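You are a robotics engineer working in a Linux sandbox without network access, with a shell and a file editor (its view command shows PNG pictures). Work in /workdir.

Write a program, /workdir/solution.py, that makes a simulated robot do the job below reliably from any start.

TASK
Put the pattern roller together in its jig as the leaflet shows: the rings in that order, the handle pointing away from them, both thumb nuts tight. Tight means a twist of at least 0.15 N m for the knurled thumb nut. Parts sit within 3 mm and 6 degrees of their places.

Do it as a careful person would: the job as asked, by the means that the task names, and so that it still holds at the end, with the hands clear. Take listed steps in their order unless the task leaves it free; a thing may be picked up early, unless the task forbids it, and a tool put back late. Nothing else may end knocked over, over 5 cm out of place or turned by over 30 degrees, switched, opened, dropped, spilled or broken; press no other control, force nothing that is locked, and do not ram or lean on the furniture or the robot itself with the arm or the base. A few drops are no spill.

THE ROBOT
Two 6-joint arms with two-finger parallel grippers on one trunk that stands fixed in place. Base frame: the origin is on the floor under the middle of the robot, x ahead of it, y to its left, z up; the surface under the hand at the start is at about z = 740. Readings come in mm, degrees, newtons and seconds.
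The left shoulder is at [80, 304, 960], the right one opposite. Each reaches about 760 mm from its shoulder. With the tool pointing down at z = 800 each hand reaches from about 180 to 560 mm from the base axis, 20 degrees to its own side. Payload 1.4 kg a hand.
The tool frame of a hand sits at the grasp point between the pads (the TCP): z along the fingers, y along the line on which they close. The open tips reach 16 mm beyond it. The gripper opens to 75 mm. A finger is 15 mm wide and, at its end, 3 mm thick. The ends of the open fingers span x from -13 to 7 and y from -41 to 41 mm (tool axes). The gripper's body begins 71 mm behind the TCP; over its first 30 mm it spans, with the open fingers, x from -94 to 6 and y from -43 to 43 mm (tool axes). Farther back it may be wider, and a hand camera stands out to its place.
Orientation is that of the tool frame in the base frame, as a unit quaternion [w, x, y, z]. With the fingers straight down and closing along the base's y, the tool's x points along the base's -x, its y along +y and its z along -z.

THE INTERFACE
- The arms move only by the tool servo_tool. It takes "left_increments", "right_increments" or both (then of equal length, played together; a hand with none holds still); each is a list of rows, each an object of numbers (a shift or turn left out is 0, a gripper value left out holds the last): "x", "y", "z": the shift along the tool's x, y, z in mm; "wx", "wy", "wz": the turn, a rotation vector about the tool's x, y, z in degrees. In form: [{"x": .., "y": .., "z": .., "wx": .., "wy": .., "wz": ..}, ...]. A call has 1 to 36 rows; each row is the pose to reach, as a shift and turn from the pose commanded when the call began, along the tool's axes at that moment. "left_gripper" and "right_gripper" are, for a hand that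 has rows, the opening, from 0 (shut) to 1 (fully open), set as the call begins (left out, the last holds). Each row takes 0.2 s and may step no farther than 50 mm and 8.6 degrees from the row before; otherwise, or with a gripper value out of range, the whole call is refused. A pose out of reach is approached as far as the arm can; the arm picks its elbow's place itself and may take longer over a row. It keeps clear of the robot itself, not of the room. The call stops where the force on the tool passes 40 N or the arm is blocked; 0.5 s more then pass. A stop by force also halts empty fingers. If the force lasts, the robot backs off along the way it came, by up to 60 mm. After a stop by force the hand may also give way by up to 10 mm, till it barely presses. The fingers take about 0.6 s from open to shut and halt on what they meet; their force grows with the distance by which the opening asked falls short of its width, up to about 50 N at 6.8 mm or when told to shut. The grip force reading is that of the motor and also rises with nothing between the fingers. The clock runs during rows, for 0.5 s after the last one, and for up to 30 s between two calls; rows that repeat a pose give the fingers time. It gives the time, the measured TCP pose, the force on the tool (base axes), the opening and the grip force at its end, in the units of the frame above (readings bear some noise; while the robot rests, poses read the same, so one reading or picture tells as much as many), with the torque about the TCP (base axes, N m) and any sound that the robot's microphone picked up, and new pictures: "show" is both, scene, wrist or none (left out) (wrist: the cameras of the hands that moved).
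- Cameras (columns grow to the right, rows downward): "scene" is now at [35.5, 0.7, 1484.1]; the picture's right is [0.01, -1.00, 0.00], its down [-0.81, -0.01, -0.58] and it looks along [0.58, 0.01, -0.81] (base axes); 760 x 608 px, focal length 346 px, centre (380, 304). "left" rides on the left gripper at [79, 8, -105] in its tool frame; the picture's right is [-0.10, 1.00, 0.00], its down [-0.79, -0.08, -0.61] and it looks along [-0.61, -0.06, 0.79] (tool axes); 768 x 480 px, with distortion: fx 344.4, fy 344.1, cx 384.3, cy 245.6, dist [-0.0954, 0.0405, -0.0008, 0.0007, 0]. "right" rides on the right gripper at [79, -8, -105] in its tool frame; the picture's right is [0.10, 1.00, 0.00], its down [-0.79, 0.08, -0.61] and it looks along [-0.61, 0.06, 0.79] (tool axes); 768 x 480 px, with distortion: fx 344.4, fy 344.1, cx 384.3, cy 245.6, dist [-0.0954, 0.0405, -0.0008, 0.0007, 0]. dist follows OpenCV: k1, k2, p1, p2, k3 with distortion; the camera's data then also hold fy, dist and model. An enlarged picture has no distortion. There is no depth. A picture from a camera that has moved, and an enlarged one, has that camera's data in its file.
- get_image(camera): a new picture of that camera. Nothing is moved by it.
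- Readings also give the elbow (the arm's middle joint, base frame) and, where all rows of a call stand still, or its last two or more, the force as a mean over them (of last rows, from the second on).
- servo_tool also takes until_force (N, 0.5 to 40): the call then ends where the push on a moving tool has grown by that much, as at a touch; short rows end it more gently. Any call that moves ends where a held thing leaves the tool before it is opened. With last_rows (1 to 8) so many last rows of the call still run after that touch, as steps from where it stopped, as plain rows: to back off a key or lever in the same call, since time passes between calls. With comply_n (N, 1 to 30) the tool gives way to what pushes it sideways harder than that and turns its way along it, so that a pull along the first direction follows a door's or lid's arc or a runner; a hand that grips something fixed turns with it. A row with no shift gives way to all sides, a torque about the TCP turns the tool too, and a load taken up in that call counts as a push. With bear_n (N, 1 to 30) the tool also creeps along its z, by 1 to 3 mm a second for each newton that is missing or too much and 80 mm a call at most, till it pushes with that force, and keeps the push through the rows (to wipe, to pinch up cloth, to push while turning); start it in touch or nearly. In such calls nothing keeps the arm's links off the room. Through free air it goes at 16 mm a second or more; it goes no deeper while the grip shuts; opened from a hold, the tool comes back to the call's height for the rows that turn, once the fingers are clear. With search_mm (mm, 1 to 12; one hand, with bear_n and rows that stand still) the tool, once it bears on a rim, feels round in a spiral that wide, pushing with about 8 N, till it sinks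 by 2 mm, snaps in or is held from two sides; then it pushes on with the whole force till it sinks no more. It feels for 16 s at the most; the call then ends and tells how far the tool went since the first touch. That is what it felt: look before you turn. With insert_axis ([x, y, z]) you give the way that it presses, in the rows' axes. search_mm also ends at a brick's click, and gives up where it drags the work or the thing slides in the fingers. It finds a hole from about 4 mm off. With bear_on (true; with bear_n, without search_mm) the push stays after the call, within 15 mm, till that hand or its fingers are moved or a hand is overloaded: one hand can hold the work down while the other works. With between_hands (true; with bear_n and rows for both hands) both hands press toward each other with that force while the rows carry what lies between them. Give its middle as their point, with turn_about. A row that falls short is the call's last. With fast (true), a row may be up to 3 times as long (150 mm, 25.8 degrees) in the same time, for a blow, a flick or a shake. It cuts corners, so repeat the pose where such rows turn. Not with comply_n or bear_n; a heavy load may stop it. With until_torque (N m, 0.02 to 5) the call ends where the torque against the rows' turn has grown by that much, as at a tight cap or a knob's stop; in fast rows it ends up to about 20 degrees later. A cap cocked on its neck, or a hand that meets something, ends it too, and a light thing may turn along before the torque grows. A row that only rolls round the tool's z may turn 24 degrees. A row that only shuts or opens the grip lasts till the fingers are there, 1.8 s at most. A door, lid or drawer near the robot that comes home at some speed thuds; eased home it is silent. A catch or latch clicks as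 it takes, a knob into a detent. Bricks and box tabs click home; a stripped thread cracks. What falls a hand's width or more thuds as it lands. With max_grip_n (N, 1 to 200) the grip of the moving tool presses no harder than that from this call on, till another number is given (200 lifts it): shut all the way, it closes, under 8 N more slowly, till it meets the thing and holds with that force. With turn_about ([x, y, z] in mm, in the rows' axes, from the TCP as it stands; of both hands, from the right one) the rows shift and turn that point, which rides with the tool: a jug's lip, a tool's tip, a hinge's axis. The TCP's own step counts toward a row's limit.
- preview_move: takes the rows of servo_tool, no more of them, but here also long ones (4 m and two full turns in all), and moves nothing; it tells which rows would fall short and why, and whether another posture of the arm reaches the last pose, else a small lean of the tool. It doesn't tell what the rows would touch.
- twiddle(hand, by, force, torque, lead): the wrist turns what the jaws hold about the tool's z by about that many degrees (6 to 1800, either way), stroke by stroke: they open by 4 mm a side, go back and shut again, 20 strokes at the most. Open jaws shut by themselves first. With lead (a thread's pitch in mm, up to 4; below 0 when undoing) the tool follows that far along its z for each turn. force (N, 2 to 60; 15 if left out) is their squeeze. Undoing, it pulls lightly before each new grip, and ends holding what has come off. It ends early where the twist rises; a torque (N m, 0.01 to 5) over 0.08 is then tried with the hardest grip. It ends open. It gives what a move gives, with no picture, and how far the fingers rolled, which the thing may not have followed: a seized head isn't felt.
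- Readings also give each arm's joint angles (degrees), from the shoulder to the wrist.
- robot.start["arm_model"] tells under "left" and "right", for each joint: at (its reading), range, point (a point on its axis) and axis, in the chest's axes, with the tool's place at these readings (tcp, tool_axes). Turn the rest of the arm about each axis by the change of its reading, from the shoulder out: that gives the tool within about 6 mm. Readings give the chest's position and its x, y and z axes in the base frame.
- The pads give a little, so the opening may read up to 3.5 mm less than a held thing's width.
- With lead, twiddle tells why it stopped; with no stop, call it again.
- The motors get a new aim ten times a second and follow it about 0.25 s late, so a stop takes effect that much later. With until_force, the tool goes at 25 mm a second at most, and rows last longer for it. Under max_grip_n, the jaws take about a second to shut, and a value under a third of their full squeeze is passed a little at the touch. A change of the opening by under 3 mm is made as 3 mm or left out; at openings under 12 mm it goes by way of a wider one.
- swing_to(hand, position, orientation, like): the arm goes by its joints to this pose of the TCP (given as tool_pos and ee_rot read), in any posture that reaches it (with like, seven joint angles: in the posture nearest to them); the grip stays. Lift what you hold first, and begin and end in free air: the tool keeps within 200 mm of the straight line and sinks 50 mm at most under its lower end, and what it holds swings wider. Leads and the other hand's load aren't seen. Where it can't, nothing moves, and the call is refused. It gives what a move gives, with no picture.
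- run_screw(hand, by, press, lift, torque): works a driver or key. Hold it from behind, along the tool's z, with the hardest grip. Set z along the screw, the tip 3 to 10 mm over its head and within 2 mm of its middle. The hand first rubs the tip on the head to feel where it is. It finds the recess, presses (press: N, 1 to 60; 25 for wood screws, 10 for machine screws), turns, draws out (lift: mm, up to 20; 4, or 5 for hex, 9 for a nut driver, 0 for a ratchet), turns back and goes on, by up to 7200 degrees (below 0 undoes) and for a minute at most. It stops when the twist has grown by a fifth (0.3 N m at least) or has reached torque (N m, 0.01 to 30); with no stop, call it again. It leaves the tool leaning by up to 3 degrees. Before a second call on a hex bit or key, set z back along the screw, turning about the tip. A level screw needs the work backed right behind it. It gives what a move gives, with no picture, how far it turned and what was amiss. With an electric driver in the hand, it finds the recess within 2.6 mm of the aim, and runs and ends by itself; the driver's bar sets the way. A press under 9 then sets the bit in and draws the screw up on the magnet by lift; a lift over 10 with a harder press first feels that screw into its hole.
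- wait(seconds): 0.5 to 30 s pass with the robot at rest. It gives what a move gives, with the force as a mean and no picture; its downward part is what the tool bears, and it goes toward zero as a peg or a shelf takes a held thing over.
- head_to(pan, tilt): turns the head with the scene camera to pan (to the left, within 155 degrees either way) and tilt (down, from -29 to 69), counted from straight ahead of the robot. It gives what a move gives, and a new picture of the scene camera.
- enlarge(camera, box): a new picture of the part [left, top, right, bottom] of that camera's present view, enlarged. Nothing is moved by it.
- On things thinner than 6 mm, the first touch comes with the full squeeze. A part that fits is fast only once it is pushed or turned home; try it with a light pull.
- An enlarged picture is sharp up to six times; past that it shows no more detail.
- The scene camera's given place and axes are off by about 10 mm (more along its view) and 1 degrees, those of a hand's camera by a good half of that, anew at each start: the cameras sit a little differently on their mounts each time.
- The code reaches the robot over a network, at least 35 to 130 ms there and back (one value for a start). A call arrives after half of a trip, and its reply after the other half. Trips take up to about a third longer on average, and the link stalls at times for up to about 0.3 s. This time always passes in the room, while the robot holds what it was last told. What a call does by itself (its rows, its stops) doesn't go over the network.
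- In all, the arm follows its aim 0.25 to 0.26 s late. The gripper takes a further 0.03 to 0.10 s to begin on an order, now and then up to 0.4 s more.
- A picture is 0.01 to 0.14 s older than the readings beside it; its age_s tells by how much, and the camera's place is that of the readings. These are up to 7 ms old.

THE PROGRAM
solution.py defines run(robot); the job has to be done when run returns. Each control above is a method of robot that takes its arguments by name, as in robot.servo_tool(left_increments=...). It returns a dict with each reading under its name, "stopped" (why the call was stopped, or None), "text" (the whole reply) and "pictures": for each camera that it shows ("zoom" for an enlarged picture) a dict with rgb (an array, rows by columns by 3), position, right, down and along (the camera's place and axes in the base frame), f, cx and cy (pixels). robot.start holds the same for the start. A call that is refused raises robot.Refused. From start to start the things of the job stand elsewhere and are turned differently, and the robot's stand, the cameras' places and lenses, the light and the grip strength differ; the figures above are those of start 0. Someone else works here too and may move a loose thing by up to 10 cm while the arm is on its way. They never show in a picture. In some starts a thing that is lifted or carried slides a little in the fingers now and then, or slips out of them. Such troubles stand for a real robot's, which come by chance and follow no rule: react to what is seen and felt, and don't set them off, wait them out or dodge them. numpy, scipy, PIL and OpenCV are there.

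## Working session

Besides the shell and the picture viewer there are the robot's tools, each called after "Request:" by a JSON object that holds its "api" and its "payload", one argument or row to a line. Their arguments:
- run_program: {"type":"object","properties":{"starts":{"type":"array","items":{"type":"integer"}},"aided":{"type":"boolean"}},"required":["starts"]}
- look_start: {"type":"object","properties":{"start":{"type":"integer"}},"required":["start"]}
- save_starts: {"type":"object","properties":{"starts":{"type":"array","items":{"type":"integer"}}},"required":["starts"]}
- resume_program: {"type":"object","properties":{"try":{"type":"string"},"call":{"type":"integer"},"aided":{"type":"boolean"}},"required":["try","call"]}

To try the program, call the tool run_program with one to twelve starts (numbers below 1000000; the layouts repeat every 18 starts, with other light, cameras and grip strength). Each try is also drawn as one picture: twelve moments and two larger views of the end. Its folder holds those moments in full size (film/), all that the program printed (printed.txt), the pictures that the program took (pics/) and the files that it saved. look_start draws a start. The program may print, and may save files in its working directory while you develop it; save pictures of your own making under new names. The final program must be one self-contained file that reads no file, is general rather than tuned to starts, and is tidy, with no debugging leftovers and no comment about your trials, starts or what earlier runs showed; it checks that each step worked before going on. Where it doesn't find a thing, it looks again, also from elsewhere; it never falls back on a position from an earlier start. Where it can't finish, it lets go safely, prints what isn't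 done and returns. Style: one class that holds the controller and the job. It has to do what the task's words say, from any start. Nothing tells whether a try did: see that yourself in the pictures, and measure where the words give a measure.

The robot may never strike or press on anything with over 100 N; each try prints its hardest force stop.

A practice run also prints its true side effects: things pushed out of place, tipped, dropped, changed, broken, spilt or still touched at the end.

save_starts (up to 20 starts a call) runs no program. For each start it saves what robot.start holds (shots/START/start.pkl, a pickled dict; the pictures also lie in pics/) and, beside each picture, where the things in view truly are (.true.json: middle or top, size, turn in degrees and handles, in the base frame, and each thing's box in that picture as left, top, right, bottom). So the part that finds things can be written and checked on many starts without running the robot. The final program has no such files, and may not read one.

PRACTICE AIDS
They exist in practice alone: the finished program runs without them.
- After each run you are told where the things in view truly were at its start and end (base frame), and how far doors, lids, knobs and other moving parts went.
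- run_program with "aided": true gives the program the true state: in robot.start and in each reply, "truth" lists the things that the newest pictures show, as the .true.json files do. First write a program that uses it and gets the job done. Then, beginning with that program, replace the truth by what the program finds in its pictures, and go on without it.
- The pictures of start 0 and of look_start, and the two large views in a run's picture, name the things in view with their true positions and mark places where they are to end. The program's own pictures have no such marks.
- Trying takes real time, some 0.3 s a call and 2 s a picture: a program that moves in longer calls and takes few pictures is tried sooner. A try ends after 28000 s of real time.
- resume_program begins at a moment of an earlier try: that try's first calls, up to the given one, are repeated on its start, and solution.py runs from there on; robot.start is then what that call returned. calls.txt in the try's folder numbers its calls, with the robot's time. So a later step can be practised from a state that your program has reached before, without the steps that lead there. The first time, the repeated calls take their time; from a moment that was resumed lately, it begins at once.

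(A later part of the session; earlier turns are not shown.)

```bash
cd /workdir && ls . src dev && cat src/a_head.py src/b_models.py
```

```text
.:
dev
pics
runs
shots
solution.py
src
start0

dev:
an.py
an2.py
an3.py
an4.py
base.py
base2.py
cal0.pkl
cal10.pkl
cal8.pkl
calib.txt
core.py
data.py
dims.py
fake.py
g1.py
kin.py
lab.py
mont.py
pnp0.py
reach.py
t1.py
t2.py
t3.py
t4.py
t5.py
x1.py
x2.py
x3.py
x4.py
xlib.py

src:
a_head.py
b_models.py
c_vision.py
d_scene.py
e_parts.py
"""Puts the pattern roller together in its jig.

Lengths are mm, angles degrees, poses 4 x 4 matrices. The world frame is the project board's: its origin
is the middle of the board's top, x points away from the robot and z up. A part's z runs along its hole.
"""
from types import SimpleNamespace as Record

import cv2
import numpy as np
from numpy.linalg import inv, norm
from scipy.spatial import ConvexHull
from scipy.spatial.transform import Rotation

EYE = np.eye(4)
UP = np.array([0., 0., 1.])


def turn(axis, angle):
    """Turns about x, y or z (0, 1 or 2) by one angle or an array of them."""
    angle = np.radians(angle)
    i, j = (axis + 1) % 3, (axis + 2) % 3
    pose = np.tile(EYE, np.shape(angle) + (1, 1))
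    pose[..., i, i] = pose[..., j, j] = np.cos(angle)
    pose[..., j, i] = np.sin(angle)
    pose[..., i, j] = -np.sin(angle)
    return pose


def shift(*offset):
    """Shifts by a vector, an array of vectors, or x, y and z."""
    offset = np.asarray(offset[0] if len(offset) == 1 else offset, float)
    pose = np.tile(EYE, offset.shape[:-1] + (1, 1))
    pose[..., :3, 3] = offset
    return pose


def nudge(step, pivot=(0, 0, 0)):
    """Shifts the pivot by step[:3] and turns about it by the rotation vector step[3:]."""
    pose = EYE.copy()
    pose[:3, :3] = Rotation.from_rotvec(step[3:], degrees=True).as_matrix()
    pose[:3, 3] = step[:3] + pivot - pose[:3, :3] @ pivot
    return pose


def gap(a, b):
    """The shift and rotation vector, in the outer frame, that lead from pose a to pose b."""
    spin = Rotation.from_matrix(b[..., :3, :3] @ np.swapaxes(a[..., :3, :3], -1, -2))
    return np.concatenate([b[..., :3, 3] - a[..., :3, 3], spin.as_rotvec(degrees=True)], -1)


def moved(pose, step):
    return nudge(step, pose[:3, 3]) @ pose


def carry(pose, points):
    return points @ np.swapaxes(pose[..., :3, :3], -1, -2) + pose[..., None, :3, 3]


def unit(vector):
    return vector / (norm(vector, axis=-1, keepdims=True) + 1e-12)


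def loop(z, half_x, half_y=None, corner=0., at=(0, 0), sides=40):
    """A level circle, or a level rectangle with rounded corners."""
    if half_y is None:
        half_y = corner = half_x
    else:
        sides = 16 if corner else 4
    angle = (np.arange(sides) + .5) * 2 * np.pi / sides
    ray = np.c_[np.cos(angle), np.sin(angle)]
    flat = np.sign(ray) * [half_x - corner, half_y - corner] + corner * ray / np.cos(np.pi / sides) ** .67
    return np.c_[flat + at, np.full(sides, float(z))]


def lathe(*profile, **options):
    return np.vstack([loop(z, radius, **options) for z, radius in profile])


def block(low, high, half_x, half_y, corner=0., at=(0, 0), bevel=0.):
    levels = ((low, bevel), (low + bevel, 0), (high - bevel, 0), (high, bevel))
    return np.vstack([loop(z, half_x - cut, half_y - cut, corner and corner - cut, at) for z, cut in levels])


def shape(solids, marks=(), step=2.5):
    """A union of convex solids, cut up into short edges. Marks are (loop, 1 on top or -1 beneath, weight)."""
    edges, planes = [], []
    for points in solids:
        hull = ConvexHull(points)
        planes.append(np.unique(hull.equations.round(5), axis=0))
        for face, neighbours in enumerate(hull.neighbors):
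            for corner, other in enumerate(neighbours):
                one, two = hull.equations[[face, other], :3]
                if face < other and one @ two < .9999:
                    crease = one @ two < (.8 if max(abs(one[2]), abs(two[2])) > .999 else .45)
                    edges.append((*points[np.delete(hull.simplices[face], corner)], one, two, crease, 1.))
    for points, side, weight in marks:
        edges += [(a, b, side * UP, side * UP, True, weight) for a, b in zip(points, np.roll(points, 1, 0))]
    pieces = [np.r_[a + (b - a) * (k + .5) / count, unit(b - a), one, two, crease, weight * norm(b - a) / count]
              for a, b, one, two, crease, weight in edges
              for count in [int(np.ceil(norm(b - a) / step))] for k in range(count)]
    pieces, corners = np.array(pieces), np.vstack(solids)
    skin = np.vstack([corners, pieces[:, :3]])
    balls = [np.r_[points.mean(0), norm(points - points.mean(0), axis=1).max()] for points in solids]
    return Record(planes=planes, balls=np.array(balls), corners=corners, solids=solids,
                  skin=skin[np.unique((skin / 3).round(), axis=0, return_index=True)[1]],
                  point=pieces[:, :3], along=pieces[:, 3:6], faces=pieces[:, 6:12].reshape(-1, 2, 3),
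                  crease=pieces[:, 12] > 0, weight=pieces[:, 13])


def depth(form, points):
    """How far points lie outside a shape; below zero inside."""
    return np.min([(points @ planes[:, :3].T + planes[:, 3]).max(-1) for planes in form.planes], 0)


TABLE, FOOT, SHOULDER, TIP = -12., 8., 120., 142.
JIG = shift(35, 20, 0)
ROUND_ROD, SQUARE_ROD = 25., -25.
LYING = turn(1, 90)


def both_faces(half, loops):
    return [(points + side * half * UP, side, weight) for side in (1, -1) for points, weight in loops]


BOARD_TOP = shape([block(-.01, 0, 150, 380)], step=10)
BOARD = shape([block(TABLE + .5, 0, 149.8, 379.8)], step=8)
BENCH = shape([block(TABLE - 30, TABLE, 400, 600, at=(185, 0))], step=100)
FITTINGS = shape([block(0, FOOT, 27.4, 52.4, at=JIG[:2, 3])]
                 + [block(0, 5, 20, 3, at=(-35, y)) for y in (-188, -212)]
                 + [lathe((0, 3.5), (14, 3.5), at=(90, y), sides=16) for y in (-200, -260)])
FRAME = shape([lathe((FOOT, 4), (SHOULDER, 4), at=(0, ROUND_ROD), sides=32),
               block(FOOT, SHOULDER, 4, 4, at=(0, SQUARE_ROD))]
              + [lathe((SHOULDER, 3), (TIP - 1, 3), (TIP, 2), at=(0, y), sides=24) for y in (ROUND_ROD, SQUARE_ROD)],
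              [(loop(FOOT + .1, 13, 38, 4), 1, 1)], step=2)
RING = shape([lathe((-8, 18.7), (-7, 19.8), (7, 19.8), (8, 18.7), sides=56)],
             both_faces(8, [(loop(0, 8.2), 3), (loop(0, 4.35), 3)]))
BUSH = shape([lathe((-4, 10.4), (-3.4, 11), (3.4, 11), (4, 10.4))], both_faces(4, [(loop(0, 4.75), 2)]), step=1.5)
SLEEVE = shape([lathe((-22, 8.6), (-21.6, 9), (21.6, 9), (22, 8.6))], both_faces(22, [(loop(0, 6.2), 1)]))
NUT = shape([lathe((-3, 11.3), (-2.3, 12.1), (6.3, 12.1), (7, 11.3)), lathe((-7, 7.5), (-3, 7.5))],
            both_faces(7, [(loop(0, 3.6), 2)]), step=1.5)
PLATE = shape([block(-4, 4, 38, 13, 4)], both_faces(4, [(loop(0, 3.2, at=(x, 0), sides=24), 2) for x in (25, -25)]))
HANDLE = shape([block(-12, 12, 12, 12, 3),
                carry(LYING, lathe((12, 7.4), (45, 10.6), (81, 11.6), (105, 10.3), (111, 8), (114, 4), sides=32))],
               both_faces(12, [(loop(0, 4.3, 4.3), 2)]))


def kind(form, colour, count, width, rests, leans=()):
    """What is known of a kind of part: width is where it is gripped, rests and leans are how it may lie."""
    return Record(form=form, colour=colour, count=count, width=width, rests=rests, leans=leans)


AROUND, HALF_AROUND = np.arange(0, 360, 30), np.arange(0, 180, 15)
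DISC_RESTS = [EYE, *turn(2, HALF_AROUND) @ LYING]
DISC_LEANS = [*turn(2, AROUND) @ turn(1, 18), *turn(2, AROUND) @ turn(1, 35)]
KINDS = {
    'teal ring': kind(RING, 'teal', 2, 40, DISC_RESTS, DISC_LEANS),
    'pink ring': kind(RING, 'pink', 2, 40, DISC_RESTS, DISC_LEANS),
    'yellow ring': kind(RING, 'yellow', 2, 40, DISC_RESTS, DISC_LEANS),
    'sleeve': kind(SLEEVE, 'black', 2, 18, DISC_RESTS),
    'plate': kind(PLATE, 'red', 1, 26, [*turn(2, np.arange(0, 180, 6)), *turn(2, np.arange(0, 180, 10)) @ turn(0, 90)]),
    'handle': kind(HANDLE, 'wood', 1, 23, [pose @ turn(0, roll) for pose in turn(2, np.arange(0, 360, 6))
                                           for roll in (0, 90)]),
    'nut': kind(NUT, 'brass', 2, 24, [EYE, turn(1, 180), *turn(2, np.arange(0, 360, 20)) @ LYING],
                [*turn(2, AROUND) @ turn(1, 30), *turn(2, AROUND) @ turn(1, 150)]),
    'bush': kind(BUSH, 'white', 2, 22, DISC_RESTS, DISC_LEANS),
}
```

```bash
cd /workdir && cat src/c_vision.py src/d_scene.py src/e_parts.py
```

```text
class Roller:
    # ---------------------------------------------------------------- fitting shapes to pictures

    @staticmethod
    def project(view, points):
        """Pixels and distances of world points."""
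        local = (points - view.pose[:3, 3]) @ view.pose[:3, :3]
        return local[..., :2] / np.maximum(local[..., 2:], 1) * view.f + view.centre, local[..., 2]

    @staticmethod
    def ray(view, pixels):
        flat = (np.asarray(pixels) - view.centre) / view.f
        return np.concatenate([flat, np.ones_like(flat[..., :1])], -1) @ view.pose[:3, :3].T

    def ground(self, view, pixels, height):
        """The points at this height that the pixels show."""
        ray, eye = self.ray(view, pixels), view.pose[:3, 3]
        return eye + ray * ((height - eye[2]) / np.minimum(ray[..., 2:], -1e-3))

    @staticmethod
    def sample(image, pixels):
        grid = pixels.reshape(-1, pixels.shape[-2], 2).astype(np.float32)
        values = cv2.remap(image, grid, None, cv2.INTER_LINEAR, borderMode=cv2.BORDER_REPLICATE)
        return values.reshape(pixels.shape[:-1] + image.shape[2:])

    @staticmethod
    def hidden(eye, points, things, margin):
        """Which points lie behind the things, grown by the margin, as seen from the eye."""
        covered = np.zeros(len(points), bool)
        for form, pose in things:
            back = inv(pose)
            origin = carry(back, eye[None])[0]
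            rays = carry(back, points) - origin
            length = norm(rays, axis=1)
            for planes, ball in zip(form.planes, form.balls):
                middle = ball[:3] - origin
                near = np.flatnonzero(middle @ middle - (rays @ middle / length) ** 2 < (ball[3] + 2) ** 2)
                slope = rays[near] @ planes[:, :3].T
                cross = (margin - planes[:, :3] @ origin - planes[:, 3]) / np.where(abs(slope) < 1e-9, 1e-9, slope)
                enter = np.where(slope < 0, cross, 0).max(1)
                leave = np.where(slope < 0, 1, cross).min(1)
                covered[near[enter < np.minimum(leave, 1)]] = True
        return covered

    def outline(self, view, things, screens=()):
        """The edges of the things (pairs of shape and pose) that the view shows: points, directions, weights."""
        eye, found = view.pose[:3, 3], []
        for form, pose in things:
            sight = unit(carry(inv(pose), eye[None]) - form.point)
            facing = np.einsum('nkj,nj->nk', form.faces, sight)
            shown = (facing.max(1) > 0) & (form.crease | (facing.min(1) <= 0))
            shown &= ~(form.crease & (facing.min(1) > 0) & (facing.max(1) < .12))
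            found.append(np.c_[carry(pose, form.point[shown]), form.along[shown] @ pose[:3, :3].T, form.weight[shown]])
        found = np.vstack(found)
        pixels, distance = self.project(view, found[:, :3])
        found = found[(distance > 20) & (pixels > 4).all(1) & (pixels < np.array(view.rgb.shape[1::-1]) - 5).all(1)]
        found = found[~self.hidden(eye, found[:, :3], things, -.08)]
        found = found[~self.hidden(eye, found[:, :3], screens, .6)]
        return found[:, :3], found[:, 3:6], found[:, 6]

    def across(self, view, points, along):
        """Pixels of edge points, the edges' normals in the picture, and how much they are foreshortened."""
        pixels, distance = self.project(view, points)
        run = self.project(view, points + .1 * along)[0] - pixels
        return pixels, unit(run)[:, ::-1] * [1, -1], norm(run, axis=1) * 10 * distance / view.f

    @staticmethod
    def grain(view, scale):
        """The direction of the picture's edges as cosine and sine of twice their angle, at a reduced size."""
        if scale not in view.cache:
            small = cv2.resize(view.rgb, None, fx=1 / scale, fy=1 / scale, interpolation=cv2.INTER_AREA)
            small = cv2.GaussianBlur(np.log(small + 15), (0, 0), .7)
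            dx, dy = cv2.Sobel(small, -1, 1, 0, scale=1 / 8), cv2.Sobel(small, -1, 0, 1, scale=1 / 8)
            xx, yy, xy = (dx * dx).sum(2), (dy * dy).sum(2), (dx * dy).sum(2)
            field = np.dstack([xx - yy, 2 * xy]) / (xx + yy + .05 ** 2)[..., None]
            view.cache[scale] = cv2.GaussianBlur(field, (0, 0), .6)
        return view.cache[scale]

    def seek(self, view, things, radius, screens=()):
        """Slides the things across the view, by up to the radius, to where the picture has their edges.

        Gives the score and the shift."""
        points, along, weight = self.outline(view, things, screens)
        if len(points) < 12:
            return 0., EYE
        every = len(points) // 160 + 1
        points, along, weight = points[::every], along[::every], weight[::every]
        pixels, normal, seen = self.across(view, points, along)
        size = self.project(view, points.mean(0))[1] / view.f
        scale = int(np.clip(round(.4 / size), 1, 4))
        span = int(min(radius / size / scale + 1, 90))
        field = self.grain(view, scale)
        pattern = np.c_[normal[:, 0] ** 2 - normal[:, 1] ** 2, 2 * normal.prod(1)] * (weight * seen)[:, None]
        spots = ((pixels + .5) / scale - .5).round().astype(int)
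        low, high = spots.min(0), spots.max(0) + 1
        template = np.zeros((*(high - low)[::-1], 2), np.float32)
        np.add.at(template, tuple((spots - low).T[::-1]), pattern / (weight @ seen))
        window = cv2.warpAffine(field, np.c_[np.eye(2), span - low], tuple(map(int, high - low + 2 * span)))
        _, score, _, best = cv2.minMaxLoc(cv2.matchTemplate(window, template, cv2.TM_CCORR))
        return score, shift(view.pose[:3, :2] @ (np.array(best) - span) * scale * size)

    def edges(self, view, pixels, normal, reach):
        """Offsets along the normals to the clearest edge within reach, and how clear it is (0 to 1)."""
        offsets = np.arange(-reach - 2, reach + 2.1, .5 if reach < 5 else 1.)
        line = pixels[:, None] + normal[:, None] * offsets[:, None]
        side = normal[:, None, ::-1] * [1, -1]
        colour = sum(self.sample(view.rgb, line + k * side) for k in (-1.5, 0, 1.5)) / 3
        lag = 2 if reach < 5 else 1
        slope = norm(colour[:, 2 * lag:] - colour[:, :-2 * lag], axis=2)
        offsets, rows = offsets[lag:-lag], np.arange(len(pixels))
        peaks = (slope[:, 1:-1] >= slope[:, :-2]) & (slope[:, 1:-1] > slope[:, 2:])
        clear = slope / (slope + .12 * colour[:, lag:-lag].mean(2) + 4)
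        best = (clear[:, 1:-1] * peaks * np.exp(-.5 * (offsets[1:-1] / reach) ** 2)).argmax(1) + 1
        before, top, after = slope[rows, best - 1], slope[rows, best], slope[rows, best + 1]
        between = np.clip((after - before) / (2 * (2 * top - before - after) + 1e-6), -.5, .5)
        strength = np.clip((clear[rows, best] - .2) / .35, 0, 1) * peaks[rows, best - 1]
        return offsets[best] + between * (offsets[1] - offsets[0]), strength

    def fit(self, views, things, pivot, slack, screens=(), reaches=(8, 5, 3, 2, 2)):
        """Moves the things, as one body, onto their edges in the views.

        Slack is how far the six freedoms about the pivot may be off. Gives the motion, the share of the
        outline that was found and the information matrix."""
        step, prior = np.zeros(6), np.diag(1 / np.square(slack))
        information, share = np.zeros((6, 6)), 0.
        for reach in reaches:
            motion = nudge(step, pivot)
            placed = [(form, motion @ pose) for form, pose in things]
            rows = []
            for view in views:
                points, along, weight = self.outline(view, placed, screens)
                if len(points) < 8:
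                    continue
                pixels, normal, seen = self.across(view, points, along)
                offset, strength = self.edges(view, pixels, normal, reach)
                distance = self.project(view, points)[1]
                pull = np.c_[normal, -(normal * (pixels - view.centre)).sum(1) / view.f] @ view.pose[:3, :3].T
                pull *= (view.f / distance)[:, None]
                twist = np.radians(np.cross(points - pivot - step[:3], pull))
                blur = np.hypot(.35, .04 * view.f / distance)
                rows.append(np.c_[pull, twist, offset, strength, weight * seen, blur])
            if not rows:
                return EYE, 0., information
            rows = np.vstack(rows)
            slopes, (offset, strength, weight, blur) = rows[:, :6], rows[:, 6:].T
            change = np.zeros(6)
            for width in np.geomspace(reach, max(.5, reach / 4), 5):
                miss = offset - slopes @ change
                trust = strength * weight * min(.2, 60 / weight.sum()) / blur ** 2 / (1 + (miss / width) ** 2) ** 2
                information = slopes.T @ (slopes * trust[:, None])
                change = np.linalg.solve(information + prior, slopes.T @ (trust * offset) - prior @ step)
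            step = step + change
            share = (strength * (abs(offset - slopes @ change) < 2.5 * blur)) @ weight / weight.sum()
        return nudge(step, pivot), share, information

    # ---------------------------------------------------------------- the scene camera

    @staticmethod
    def as_view(picture, pose=None, gain=1.):
        if pose is None:
            pose = shift(picture['position'])
            axes = np.array([picture['right'], picture['down'], picture['along']]).T
            pose[:3, :3] = Rotation.from_matrix(axes).as_matrix()
        return Record(rgb=(picture['rgb'] * gain).astype(np.float32), pose=pose, f=picture['f'],
                      centre=np.array([picture['cx'], picture['cy']]) - .5, cache={})

    def mosaic(self, whole, corners):
        """The part of the scene camera's view that holds the corners, stitched from enlarged pictures."""
        size = np.array(whole.rgb.shape[1::-1])
        tile, pixels = size // 4, self.project(whole, corners)[0].clip(0, size)
        count = np.ceil(np.ptp(pixels, axis=0) / tile).astype(int)
        first = np.clip((pixels.min(0) + pixels.max(0) - count * tile) / 2, 0, size - count * tile).astype(int)
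        rows = []
        for row in range(count[1]):
            rows.append([])
            for column in range(count[0]):
                left, top = map(int, first + tile * (column, row))
                box = [left, top, left + int(tile[0]), top + int(tile[1])]
                piece = self.as_view(self.robot.enlarge(camera='scene', box=box)['pictures']['zoom'])
                small = cv2.resize(piece.rgb, tuple(map(int, tile)), interpolation=cv2.INTER_AREA)
                plain = whole.rgb[box[1]:box[3], box[0]:box[2]]
                fair = (np.maximum(small, plain) < 245) & (small > 15)
                rows[-1].append(piece.rgb * np.median(plain[fair] / small[fair]))
                if not row and not column:
                    view = piece
        view.rgb, view.pose = np.vstack([np.hstack(row) for row in rows]), whole.pose
        return view

    def find_board(self, view):
        """The board's pose in the frame of the view, or None. It is the large oblong less red than the table."""
        x, y = np.mgrid[100:850:5, -700:700:5]
        pixels = self.project(view, np.dstack([x, y, np.full(x.shape, self.bench - TABLE)]))[0]
        soft = cv2.GaussianBlur(view.rgb, (0, 0), 1.5) + 5
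        redness = np.log(soft[..., 0] / soft[..., 1])
        plan = self.sample(redness, pixels).clip(*np.percentile(redness, (3, 90)))
        inner, outer = cv2.blur(plan, (152, 60)), cv2.blur(plan, (164, 72))
        spot = np.unravel_index((outer - inner).argmax(), plan.shape)
        border = (outer[spot] * 164 * 72 - inner[spot] * 152 * 60) / (164 * 72 - 152 * 60)
        mask = cv2.GaussianBlur((redness < (border + inner[spot]) / 2) * np.float32(200), (0, 0), 3)
        stencil = Record(**{**vars(view), 'rgb': np.dstack([mask] * 3)})
        pose = shift(x[spot], y[spot], self.bench - TABLE)
        slack = (30, 30, 30, 2, 2, 5)
        pose = self.fit([stencil], [(BOARD_TOP, pose)], pose[:3, 3], slack, reaches=(60, 40, 20, 10, 5))[0] @ pose
        motion, share, _ = self.fit([view], self.fixed(pose), pose[:3, 3], slack, reaches=(4, 3, 2, 2))
        return motion @ pose if share > .35 else None

    @staticmethod
    def fixed(board=EYE):
        return [(BOARD, board), (FITTINGS, board), (FRAME, board @ JIG)]

    def white_gain(self, view):
        """The gains that turn the board's top into a set grey."""
        x, y = np.mgrid[-140:141:10, -370:371:10]
        pixels, distance = self.project(view, np.dstack([x, y, 0 * x]))
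        shown = (distance > 0) & (pixels > 0).all(-1) & (pixels < view.rgb.shape[1::-1]).all(-1)
        return 128 / np.median(self.sample(view.rgb, pixels)[shown], axis=0)

    # ---------------------------------------------------------------- finding the parts

    @staticmethod
    def coloured(rgb, colour):
        """Which pixels of a white-balanced picture have the colour."""
        red, green, blue = np.moveaxis(np.log(rgb + 8), -1, 0)
        warm, cold, light = red - green, blue - green, np.log((rgb.max(-1) + 8) / 136)
        return {
            'teal': lambda: warm < -.45,
            'pink': lambda: (warm > .5) & (cold > .27 * warm + .04),
            'red': lambda: (warm > .5) & (cold > -.3) & (cold < .27 * warm + .04),
            'yellow': lambda: (abs(warm - .25) < .32) & (cold < -.6),
            'brass': lambda: (abs(warm - .25) < .32) & ((cold < -.45) | (light > .62) & (cold < -.12)),
            'white': lambda: (abs(warm - .04) < .16) & (cold > -.09) & (light > .17),
            'black': lambda: (abs(warm) < .3) & (abs(cold) < .3) & (light < -.8),
            'wood': lambda: (warm > .17) & (warm < .5) & (cold < -.2) & (cold > -.6),
        }[colour]()

    def stencil(self, view, things, grow=0):
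        """The pixels that the things cover."""
        mask = np.zeros(view.rgb.shape[:2], np.uint8)
        for form, pose in things:
            for points in form.solids:
                pixels, distance = self.project(view, carry(pose, points))
                if distance.min() > 10:
                    hull = cv2.convexHull(pixels.round().astype(np.int32))
                    cv2.fillConvexPoly(mask, hull, 1)
                    if grow:
                        cv2.polylines(mask, [hull], True, 1, 2 * grow)
        return mask > 0

    def colour_share(self, view, name, pose, screens):
        """How much of the part's place in the picture has the part's colour."""
        form = KINDS[name].form
        pixels = self.project(view, carry(pose, form.corners))[0]
        low, high = (bound.clip(0, view.rgb.shape[1::-1]).astype(int) for bound in (pixels.min(0), pixels.max(0)))
        crop = Record(rgb=view.rgb[low[1]:high[1], low[0]:high[0]], pose=view.pose, f=view.f, centre=view.centre - low)
        if not crop.rgb.size:
            return 0.
        distance = norm(pose[:3, 3] - view.pose[:3, 3])
        nearer = [thing for thing in screens if norm(thing[1][:3, 3] - view.pose[:3, 3]) < distance]
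        inside = self.stencil(crop, [(form, pose)]) & ~self.stencil(crop, nearer)
        return self.coloured(crop.rgb[inside], KINDS[name].colour).sum() / max(inside.sum(), 1)

    @staticmethod
    def clearance(form, pose):
        """How far a part is from what it could lie on; below zero if sunk in."""
        skin = carry(pose, form.skin)
        return min(depth(support, skin).min() for support in (BENCH, BOARD, FITTINGS))

    def settle(self, name, pose, way, play):
        """Lays a measured part onto its support, by up to the play along the way; level if nearly so."""
        form = KINDS[name].form
        axis = abs(pose[2, :3]).argmax()
        lean = np.cross(pose[:3, axis] * np.sign(pose[2, axis]), UP)
        if form in (RING, BUSH, SLEEVE, NUT) and axis != 2:
            lean = unit(np.cross(UP, pose[:3, 2])) * pose[2, 2]
        if norm(lean) < .07:
            pose = moved(pose, np.r_[0, 0, 0, np.degrees(lean)])
        steps = np.linspace(-play, play, 41)
        room = np.array([self.clearance(form, shift(way * step) @ pose) for step in steps])
        touches = np.flatnonzero(np.diff(room > 0))
        if len(touches):
            k = touches[abs(steps[touches]).argmin()]
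            pose = shift(way * (steps[k] + (steps[1] - steps[0]) * room[k] / (room[k] - room[k + 1]))) @ pose
        return pose

    def identify(self, view, name, pixel, screens):
        """The part's best pose around a pixel, and how well it agrees with the picture (0 to 1)."""
        known = KINDS[name]
        middle = (known.form.corners.min(0) + known.form.corners.max(0)) / 2
        radius = 45 if name == 'handle' else 14

        def guess(attitude):
            height = -carry(attitude, known.form.corners)[:, 2].min()
            place = self.ground(view, pixel, height)
            if (abs(place[:2]) > (150, 380)).any():
                place = self.ground(view, pixel, height + TABLE)
            pose = shift(place) @ attitude @ shift(-middle)
            score, slide = self.seek(view, [(known.form, pose)], radius, screens)
            return score, slide @ pose

        best = (0., None)
        for attitudes in (known.rests, known.leans):
            for score, pose in sorted(map(guess, attitudes), key=lambda found: -found[0])[:3]:
                if score < .12:
                    break
                motion, share, _ = self.fit([view], [(known.form, pose)], pose[:3, 3], (8, 8, 8, 5, 5, 8), screens,
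                                            reaches=(4, 3, 2, 2))
                pose = motion @ pose
                share *= min(1, self.colour_share(view, name, pose, screens) / .35)
                if share > best[0] + .02:
                    best = share, pose
            if best[0] > .85:
                break
        if best[1] is None:
            return best
        return best[0], self.settle(name, best[1], unit(best[1][:3, 3] - view.pose[:3, 3]), 14)

    def detect(self, view, name, wanted, screens):
        """Up to so many poses of this kind of part on the table, apart from the screens."""
        known = KINDS[name]
        x, y = np.mgrid[-215:235:2, -590:591:2]
        pixels, distance = self.project(view, np.dstack([x, y, np.full(x.shape, 8.)]))
        shown = (distance > 0) & (pixels > 0).all(-1) & (pixels < view.rgb.shape[1::-1]).all(-1)
        free = self.sample(self.stencil(view, screens, 2).astype(np.float32), pixels) < .5
        plan = (self.coloured(self.sample(view.rgb, pixels), known.colour) & shown & free).astype(np.float32)
        spread = known.width / 6
        ground = cv2.blur(plan, (61, 61) if name == 'handle' else (41, 41))
        plan = cv2.GaussianBlur(plan, (0, 0), spread) - 1.5 * ground
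        found = []
        for _ in range(wanted + 6):
            spot = np.unravel_index(plan.argmax(), plan.shape)
            if plan[spot] < .1 or sum(share > .7 for share, _ in found) == wanted:
                break
            share, pose = self.identify(view, name, pixels[spot], screens)
            plan[np.hypot(x - x[spot], y - y[spot]) < known.width * .6 + 10] = 0
            if share > .5 and all(norm(pose[:3, 3] - other[:3, 3]) > 12 for _, other in found):
                found.append((share, pose))
        return sorted(found, key=lambda item: -item[0])[:wanted]
```

```bash
cd /workdir && cat dev/lab.py dev/fake.py dev/data.py dev/t5.py dev/kin.py
```

```text
import sys,glob,importlib,time
sys.path.insert(0,'/workdir/dev')
import numpy as np,cv2
np.set_printoptions(precision=2,suppress=True,linewidth=200)
src=''.join(open(f).read() for f in sorted(glob.glob('/workdir/src/[a-y]_*.py')))
open('/workdir/dev/core.py','w').write(src)
from core import *
import data
def draw(r,view,things,screens=(),im=None,col=(0,255,0),z=1):
    if im is None: im=cv2.resize(np.clip(view.rgb,0,255).astype(np.uint8),None,fx=z,fy=z,interpolation=cv2.INTER_CUBIC)
    p,a,w=r.outline(view,things,screens)
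    for u in r.project(view,p)[0]: cv2.circle(im,tuple((((u+.5)*z-.5)*16).astype(int)),12,col,-1,cv2.LINE_AA,4)
    return im
def show(ims,cols=1,name='m'):
    h=max(i.shape[0] for i in ims);w=max(i.shape[1] for i in ims)
    W=np.zeros((h*((len(ims)+cols-1)//cols),w*cols,3),np.uint8)
    for k,i in enumerate(ims): W[k//cols*h:k//cols*h+i.shape[0],k%cols*w:k%cols*w+i.shape[1]]=i if i.ndim==3 else i[...,None]
    cv2.imwrite(f'/workdir/pics/{name}.png',W[...,::-1])
def campose(p):
    T=np.eye(4);U,_,V=np.linalg.svd(np.array([p['right'],p['down'],p['along']]).T);T[:3,:3]=U@V;T[:3,3]=p['position'];return T
def mkview(p,pose=None): return Record(rgb=p['rgb'].astype(np.float32),f=p['f'],centre=np.array([p['cx'],p['cy']]),pose=campose(p) if pose is None else pose,cache={})
def mosaic(tiles):
    c=np.array([[p['cx'],p['cy']] for p in tiles]);centre=c.max(0);o=(centre-c).round().astype(int)
    im=np.zeros((o[:,1].max()+608,o[:,0].max()+760,3),np.float32)
    for p,(x,y) in zip(tiles,o): im[y:y+608,x:x+760]=p['rgb']
    return Record(rgb=im,f=tiles[0]['f'],centre=centre,pose=campose(tiles[0]),cache={})
from lab import *
class Fake:
    def __init__(s,start):
        s.L,s.o=data.load(start); s.start=s.L[0][1]; s.tiles=[(p,k['box']) for t,p,r,k in s.o if t=='tile']
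        f=sorted(glob.glob(data.folder(start)+'/pics/*_scene.png'))[-1]
        s.whole=[r for t,r,k in s.L if t=='head_to'][0]['pictures']['scene']; s.whole['rgb']=cv2.imread(f)[...,::-1].copy()
    def enlarge(s,camera,box):
        p,b=min(s.tiles,key=lambda t:np.abs(np.array(t[1])-box).sum()); return {'pictures':{'zoom':p}}
def scene(s):
    r=Roller.__new__(Roller); r.robot=Fake(s); r.bench=740.
    v=r.mosaic(r.as_view(r.robot.whole),np.array([[x,y,740] for x in(200,760) for y in(-560,600)]))
    B=r.find_board(v); v.pose=inv(B)@v.pose; r.base=inv(B); v.rgb*=r.white_gain(v).astype(np.float32)
    return r,v,B
def truthparts(s):
    T=data.truth(s); b=np.array([t for t in T if 'board' in t['name']][0]['centre']); b[2]=752; out=[]
    for t in T:
        k=[n for n in('teal p','yellow','pink','bush','sleeve','nut','plate','handle') if n in t['name']]
        if not k: continue
        k=k[0].split()[0]; P=shift(np.array(t['centre'])-b)@turn(2,t['yaw'])
        if k=='handle': P=P@shift(-51,0,0)
        if not any(o[0]==k and norm(o[1][:3,3]-P[:3,3])<15 for o in out): out.append((k,P,t['tilt']))
    return b,out
FORM=dict(teal=RING,yellow=RING,pink=RING,bush=BUSH,sleeve=SLEEVE,nut=NUT,plate=PLATE,handle=HANDLE)
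def resid(r,v,form,P,screens=(),reach=3):
    """local points, local outward-ish offset vectors (mm)"""
    p,a,w=r.outline(v,[(form,P)],screens)
    if len(p)<3: return np.zeros((0,8))
    u,n,seen=r.across(v,p,a); off,st=r.edges(v,u,n,reach); d=r.project(v,p)[1]
    N=unit(np.c_[n,-(n*(u-v.centre)).sum(1)/v.f]@v.pose[:3,:3].T)
    return np.c_[carry(inv(P),p),N@P[:3,:3],off*d/v.f,st*(seen>.3)]
import pickle,glob,json,numpy as np,cv2
def folder(s): return sorted(glob.glob(f'/workdir/runs/01[01]_start{s}'))[-1]
def load(s):
    f=folder(s); L=pickle.load(open(f+'/log.pkl','rb'))
    files=sorted(glob.glob(f+'/pics/*_zoom.png')); i=0; out=[]; last=None
    for tag,r,k in L:
        if 'left_tool_pos' in r: last=r
        if 'zoom' in r.get('pictures',{}):
            p=r['pictures']['zoom']; p['rgb']=cv2.imread(files[i])[...,::-1].copy(); i+=1
            out.append((tag,p,last,k))
    return L,out
def truth(s):
    L=pickle.load(open(folder(s)+'/log.pkl','rb')); seen={}
    for tag,r,k in L:
        T=r.get('truth'); T=T['things'] if isinstance(T,dict) else T or []
        for t in T: seen[(t['name'],tuple(np.round(t['centre'],-0)))]=t
    return list(seen.values())
from fake import *
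ims=[]
for s in map(int,sys.argv[1:]) if len(sys.argv)>1 else range(18,36):
    r,v,B=scene(s); b,parts=truthparts(s); t0=time.time()
    screens=[(FITTINGS,EYE),(FRAME,JIG)]; line=''
    for name,k in KINDS.items():
        f=r.detect(v,name,k.count,screens+[(BOARD,EYE)][:0])
        if len(f)<k.count: line+=f' MISSING {name}'
        for sh,P in f:
            screens.append((k.form,P))
            kk,Q,t=min([p for p in parts if p[0] in name],key=lambda p:norm(p[1][:3,3]-P[:3,3]))
            e=P[:3,3]-Q[:3,3]; tilt=np.degrees(np.arccos(min(1,abs(P[2,2]) if name!='nut' else P[2,2])))
            if norm(e)>1.3 or abs(tilt-t)>1.5 or sh<.75: line+=f' [{name} {sh:.2f} {e} {tilt:.0f}/{t}]'
    print(s,'%.1fs'%(time.time()-t0),line)
    ims.append(draw(r,v,screens))
if len(sys.argv)>1: show([i[250:1000,300:2100] for i in ims])
import numpy as np
from scipy.spatial.transform import Rotation as Ro
def Rx(a):
    c,s=np.cos(np.radians(a)),np.sin(np.radians(a)); return np.array([[1,0,0],[0,c,-s],[0,s,c]])
def Ry(a):
    c,s=np.cos(np.radians(a)),np.sin(np.radians(a)); return np.array([[c,0,s],[0,1,0],[-s,0,c]])
def Rz(a):
    c,s=np.cos(np.radians(a)),np.sin(np.radians(a)); return np.array([[c,-s,0],[s,c,0],[0,0,1]])
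SG={'left':-1,'right':1}
TOOL=np.array([44.3,0,166.3])
def fk(hand,q):
    s=SG[hand]
    if len(q)==7: q=[q[0],q[1],q[3],q[4],q[5],q[6]]
    A=Rz(s*q[0]); B=A@Ry(q[1]+q[2]+q[3]); R=B@Rx(s*(q[4]-90))@Rz(s*q[5])
    p=np.array([60,-s*300,960.])+A@([20,0,0]+Ry(q[1])@[0,0,264]+Ry(q[1]+q[2])@[-60,0,245])+B@[0,0,74]+R@TOOL
    return p,R
def ik(hand,p,R):
    s=SG[hand]
    W=np.asarray(p)-R@TOOL-[60,-s*300,960]
    h=np.degrees(np.arctan2(W[1],W[0]))
    M=Rz(-h)@R
    th=np.degrees(np.arctan2(M[0,2],M[2,2]))%360; b=np.degrees(np.arcsin(-M[1,2])); c=np.degrees(np.arctan2(M[1,0],M[1,1]))
    r=np.hypot(W[0],W[1])-20-74*np.sin(np.radians(th)); z=W[2]-74*np.cos(np.radians(th))
    d=np.hypot(r,z); L1,L2=264,np.hypot(60,245)
    ce=np.clip((d*d-L1*L1-L2*L2)/(2*L1*L2),-1,1); e=np.arccos(ce)
    q2=np.degrees(np.arctan2(r,z)-np.arctan2(L2*np.sin(e),L1+L2*ce)); q4=np.degrees(e+np.arctan2(60,245))
    return np.array([s*h,q2,q4,th-q2-q4,90+s*b,s*c]),d
def orient(head,tilt): # tool pointing down, leaning so that the fingers point along heading by tilt
    return Rz(head)@Ry(180-tilt)
def quat(R):
    x,y,z,w=Ro.from_matrix(R).as_quat(); return [w,x,y,z]
def mat(q): return Ro.from_quat([q[1],q[2],q[3],q[0]]).as_matrix()
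if __name__=='__main__':
    import pickle
    np.set_printoptions(precision=2,suppress=True)
    for s in range(0,18,3):
        d=pickle.load(open(f'shots/{s}/start.pkl','rb'))
        for h in SG:
            m=d['arm_model'][h]
            p,R=fk(h,m['at']); print(p-np.array(d[h+'_tool_pos']),Ro.from_matrix(R@mat(d[h+'_ee_rot']).T).as_rotvec(degrees=True), ik(h,p,R)[0]-np.array(m['at'])[[0,1,3,4,5,6]])
```

```bash
cd /workdir && python3 - <<'E'
s=open('src/e_parts.py').read()
s=s.replace("if form in (RING, BUSH, SLEEVE, NUT) and axis != 2:","if name not in ('plate', 'handle') and axis != 2:")
open('src/e_parts.py','w').write(s)
E
cd dev && time python3 t5.py
```

```text
18 4.6s  [handle 0.80 [ 0.39 -0.79 -0.02] 90/0] [bush 0.90 [-0.29 -0.08  0.88] 5/0] [bush 0.83 [ 138.61 -258.75   -4.79] 86/0]
19 3.9s  [bush 0.89 [-0.4   0.17  0.77] 4/0] [bush 0.87 [-0.52 -0.17  0.74] 4/0]
20 3.5s  [bush 0.86 [-0.35 -0.06  0.72] 4/0] [bush 0.81 [  96.47 -161.22   -5.65] 47/0]
21 4.4s  [yellow ring 0.87 [  4.3    2.67 -19.57] 12/19] [bush 0.82 [ 113.48 -211.27   -4.68] 83/0]
22 4.2s  [plate 0.52 [  0.6 -10.6   0. ] 0/0] [bush 0.83 [ 100.04 -235.97   -5.01] 90/0] [bush 0.74 [127.36 164.7   -6.74] 36/0]
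23 4.6s 
24 3.3s  [nut 0.88 [  9.24  -1.63 -11.93] 0/0] [bush 0.88 [-0.39 -0.11  0.85] 5/0] [bush 0.87 [-0.28 -0.11  0.82] 5/0]
25 3.2s 
26 4.8s 
27 9.0s  [handle 0.73 [-2.82  1.26  6.65] 90/90] [bush 0.79 [168.81 157.16  -5.01] 90/0]
28 3.5s  [plate 0.53 [  0.59 -10.39   0.  ] 0/0]
29 2.8s 
30 3.5s  [plate 0.51 [  0.53 -10.62   0.  ] 0/0] [bush 0.84 [-0.5  -0.27  0.72] 4/0]
31 4.1s  [bush 0.87 [-0.38 -0.15  0.75] 4/0] [bush 0.78 [ 262.17 -335.08   -5.01] 90/0]
32 3.3s  [bush 0.91 [-0.32 -0.24  0.73] 4/0] [bush 0.88 [-0.29 -0.07  0.81] 5/0]
33 4.5s  [plate 0.55 [  0.6  -10.96   0.  ] 0/0] [bush 0.83 [-0.47 -0.24  0.82] 5/0]
34 5.4s  [yellow ring 0.89 [-0.16 -0.29 -0.14] 33/31] [nut 0.56 [ 0.48 -0.27  0.  ] 0/0] [bush 0.95 [ 0.22 -0.16  2.32] 14/0] [bush 0.73 [-0.7   0.09  1.04] 6/0]
35 6.3s  [teal ring 0.94 [ 0.16  0.58 -0.06] 29/27] [plate 0.54 [  0.48 -10.88   0.25] 5/0] MISSING nut [bush 0.91 [-0.56 -0.24  0.75] 4/0]
real	1m31.790s
user	1m25.307s
sys	0m1.812s
```

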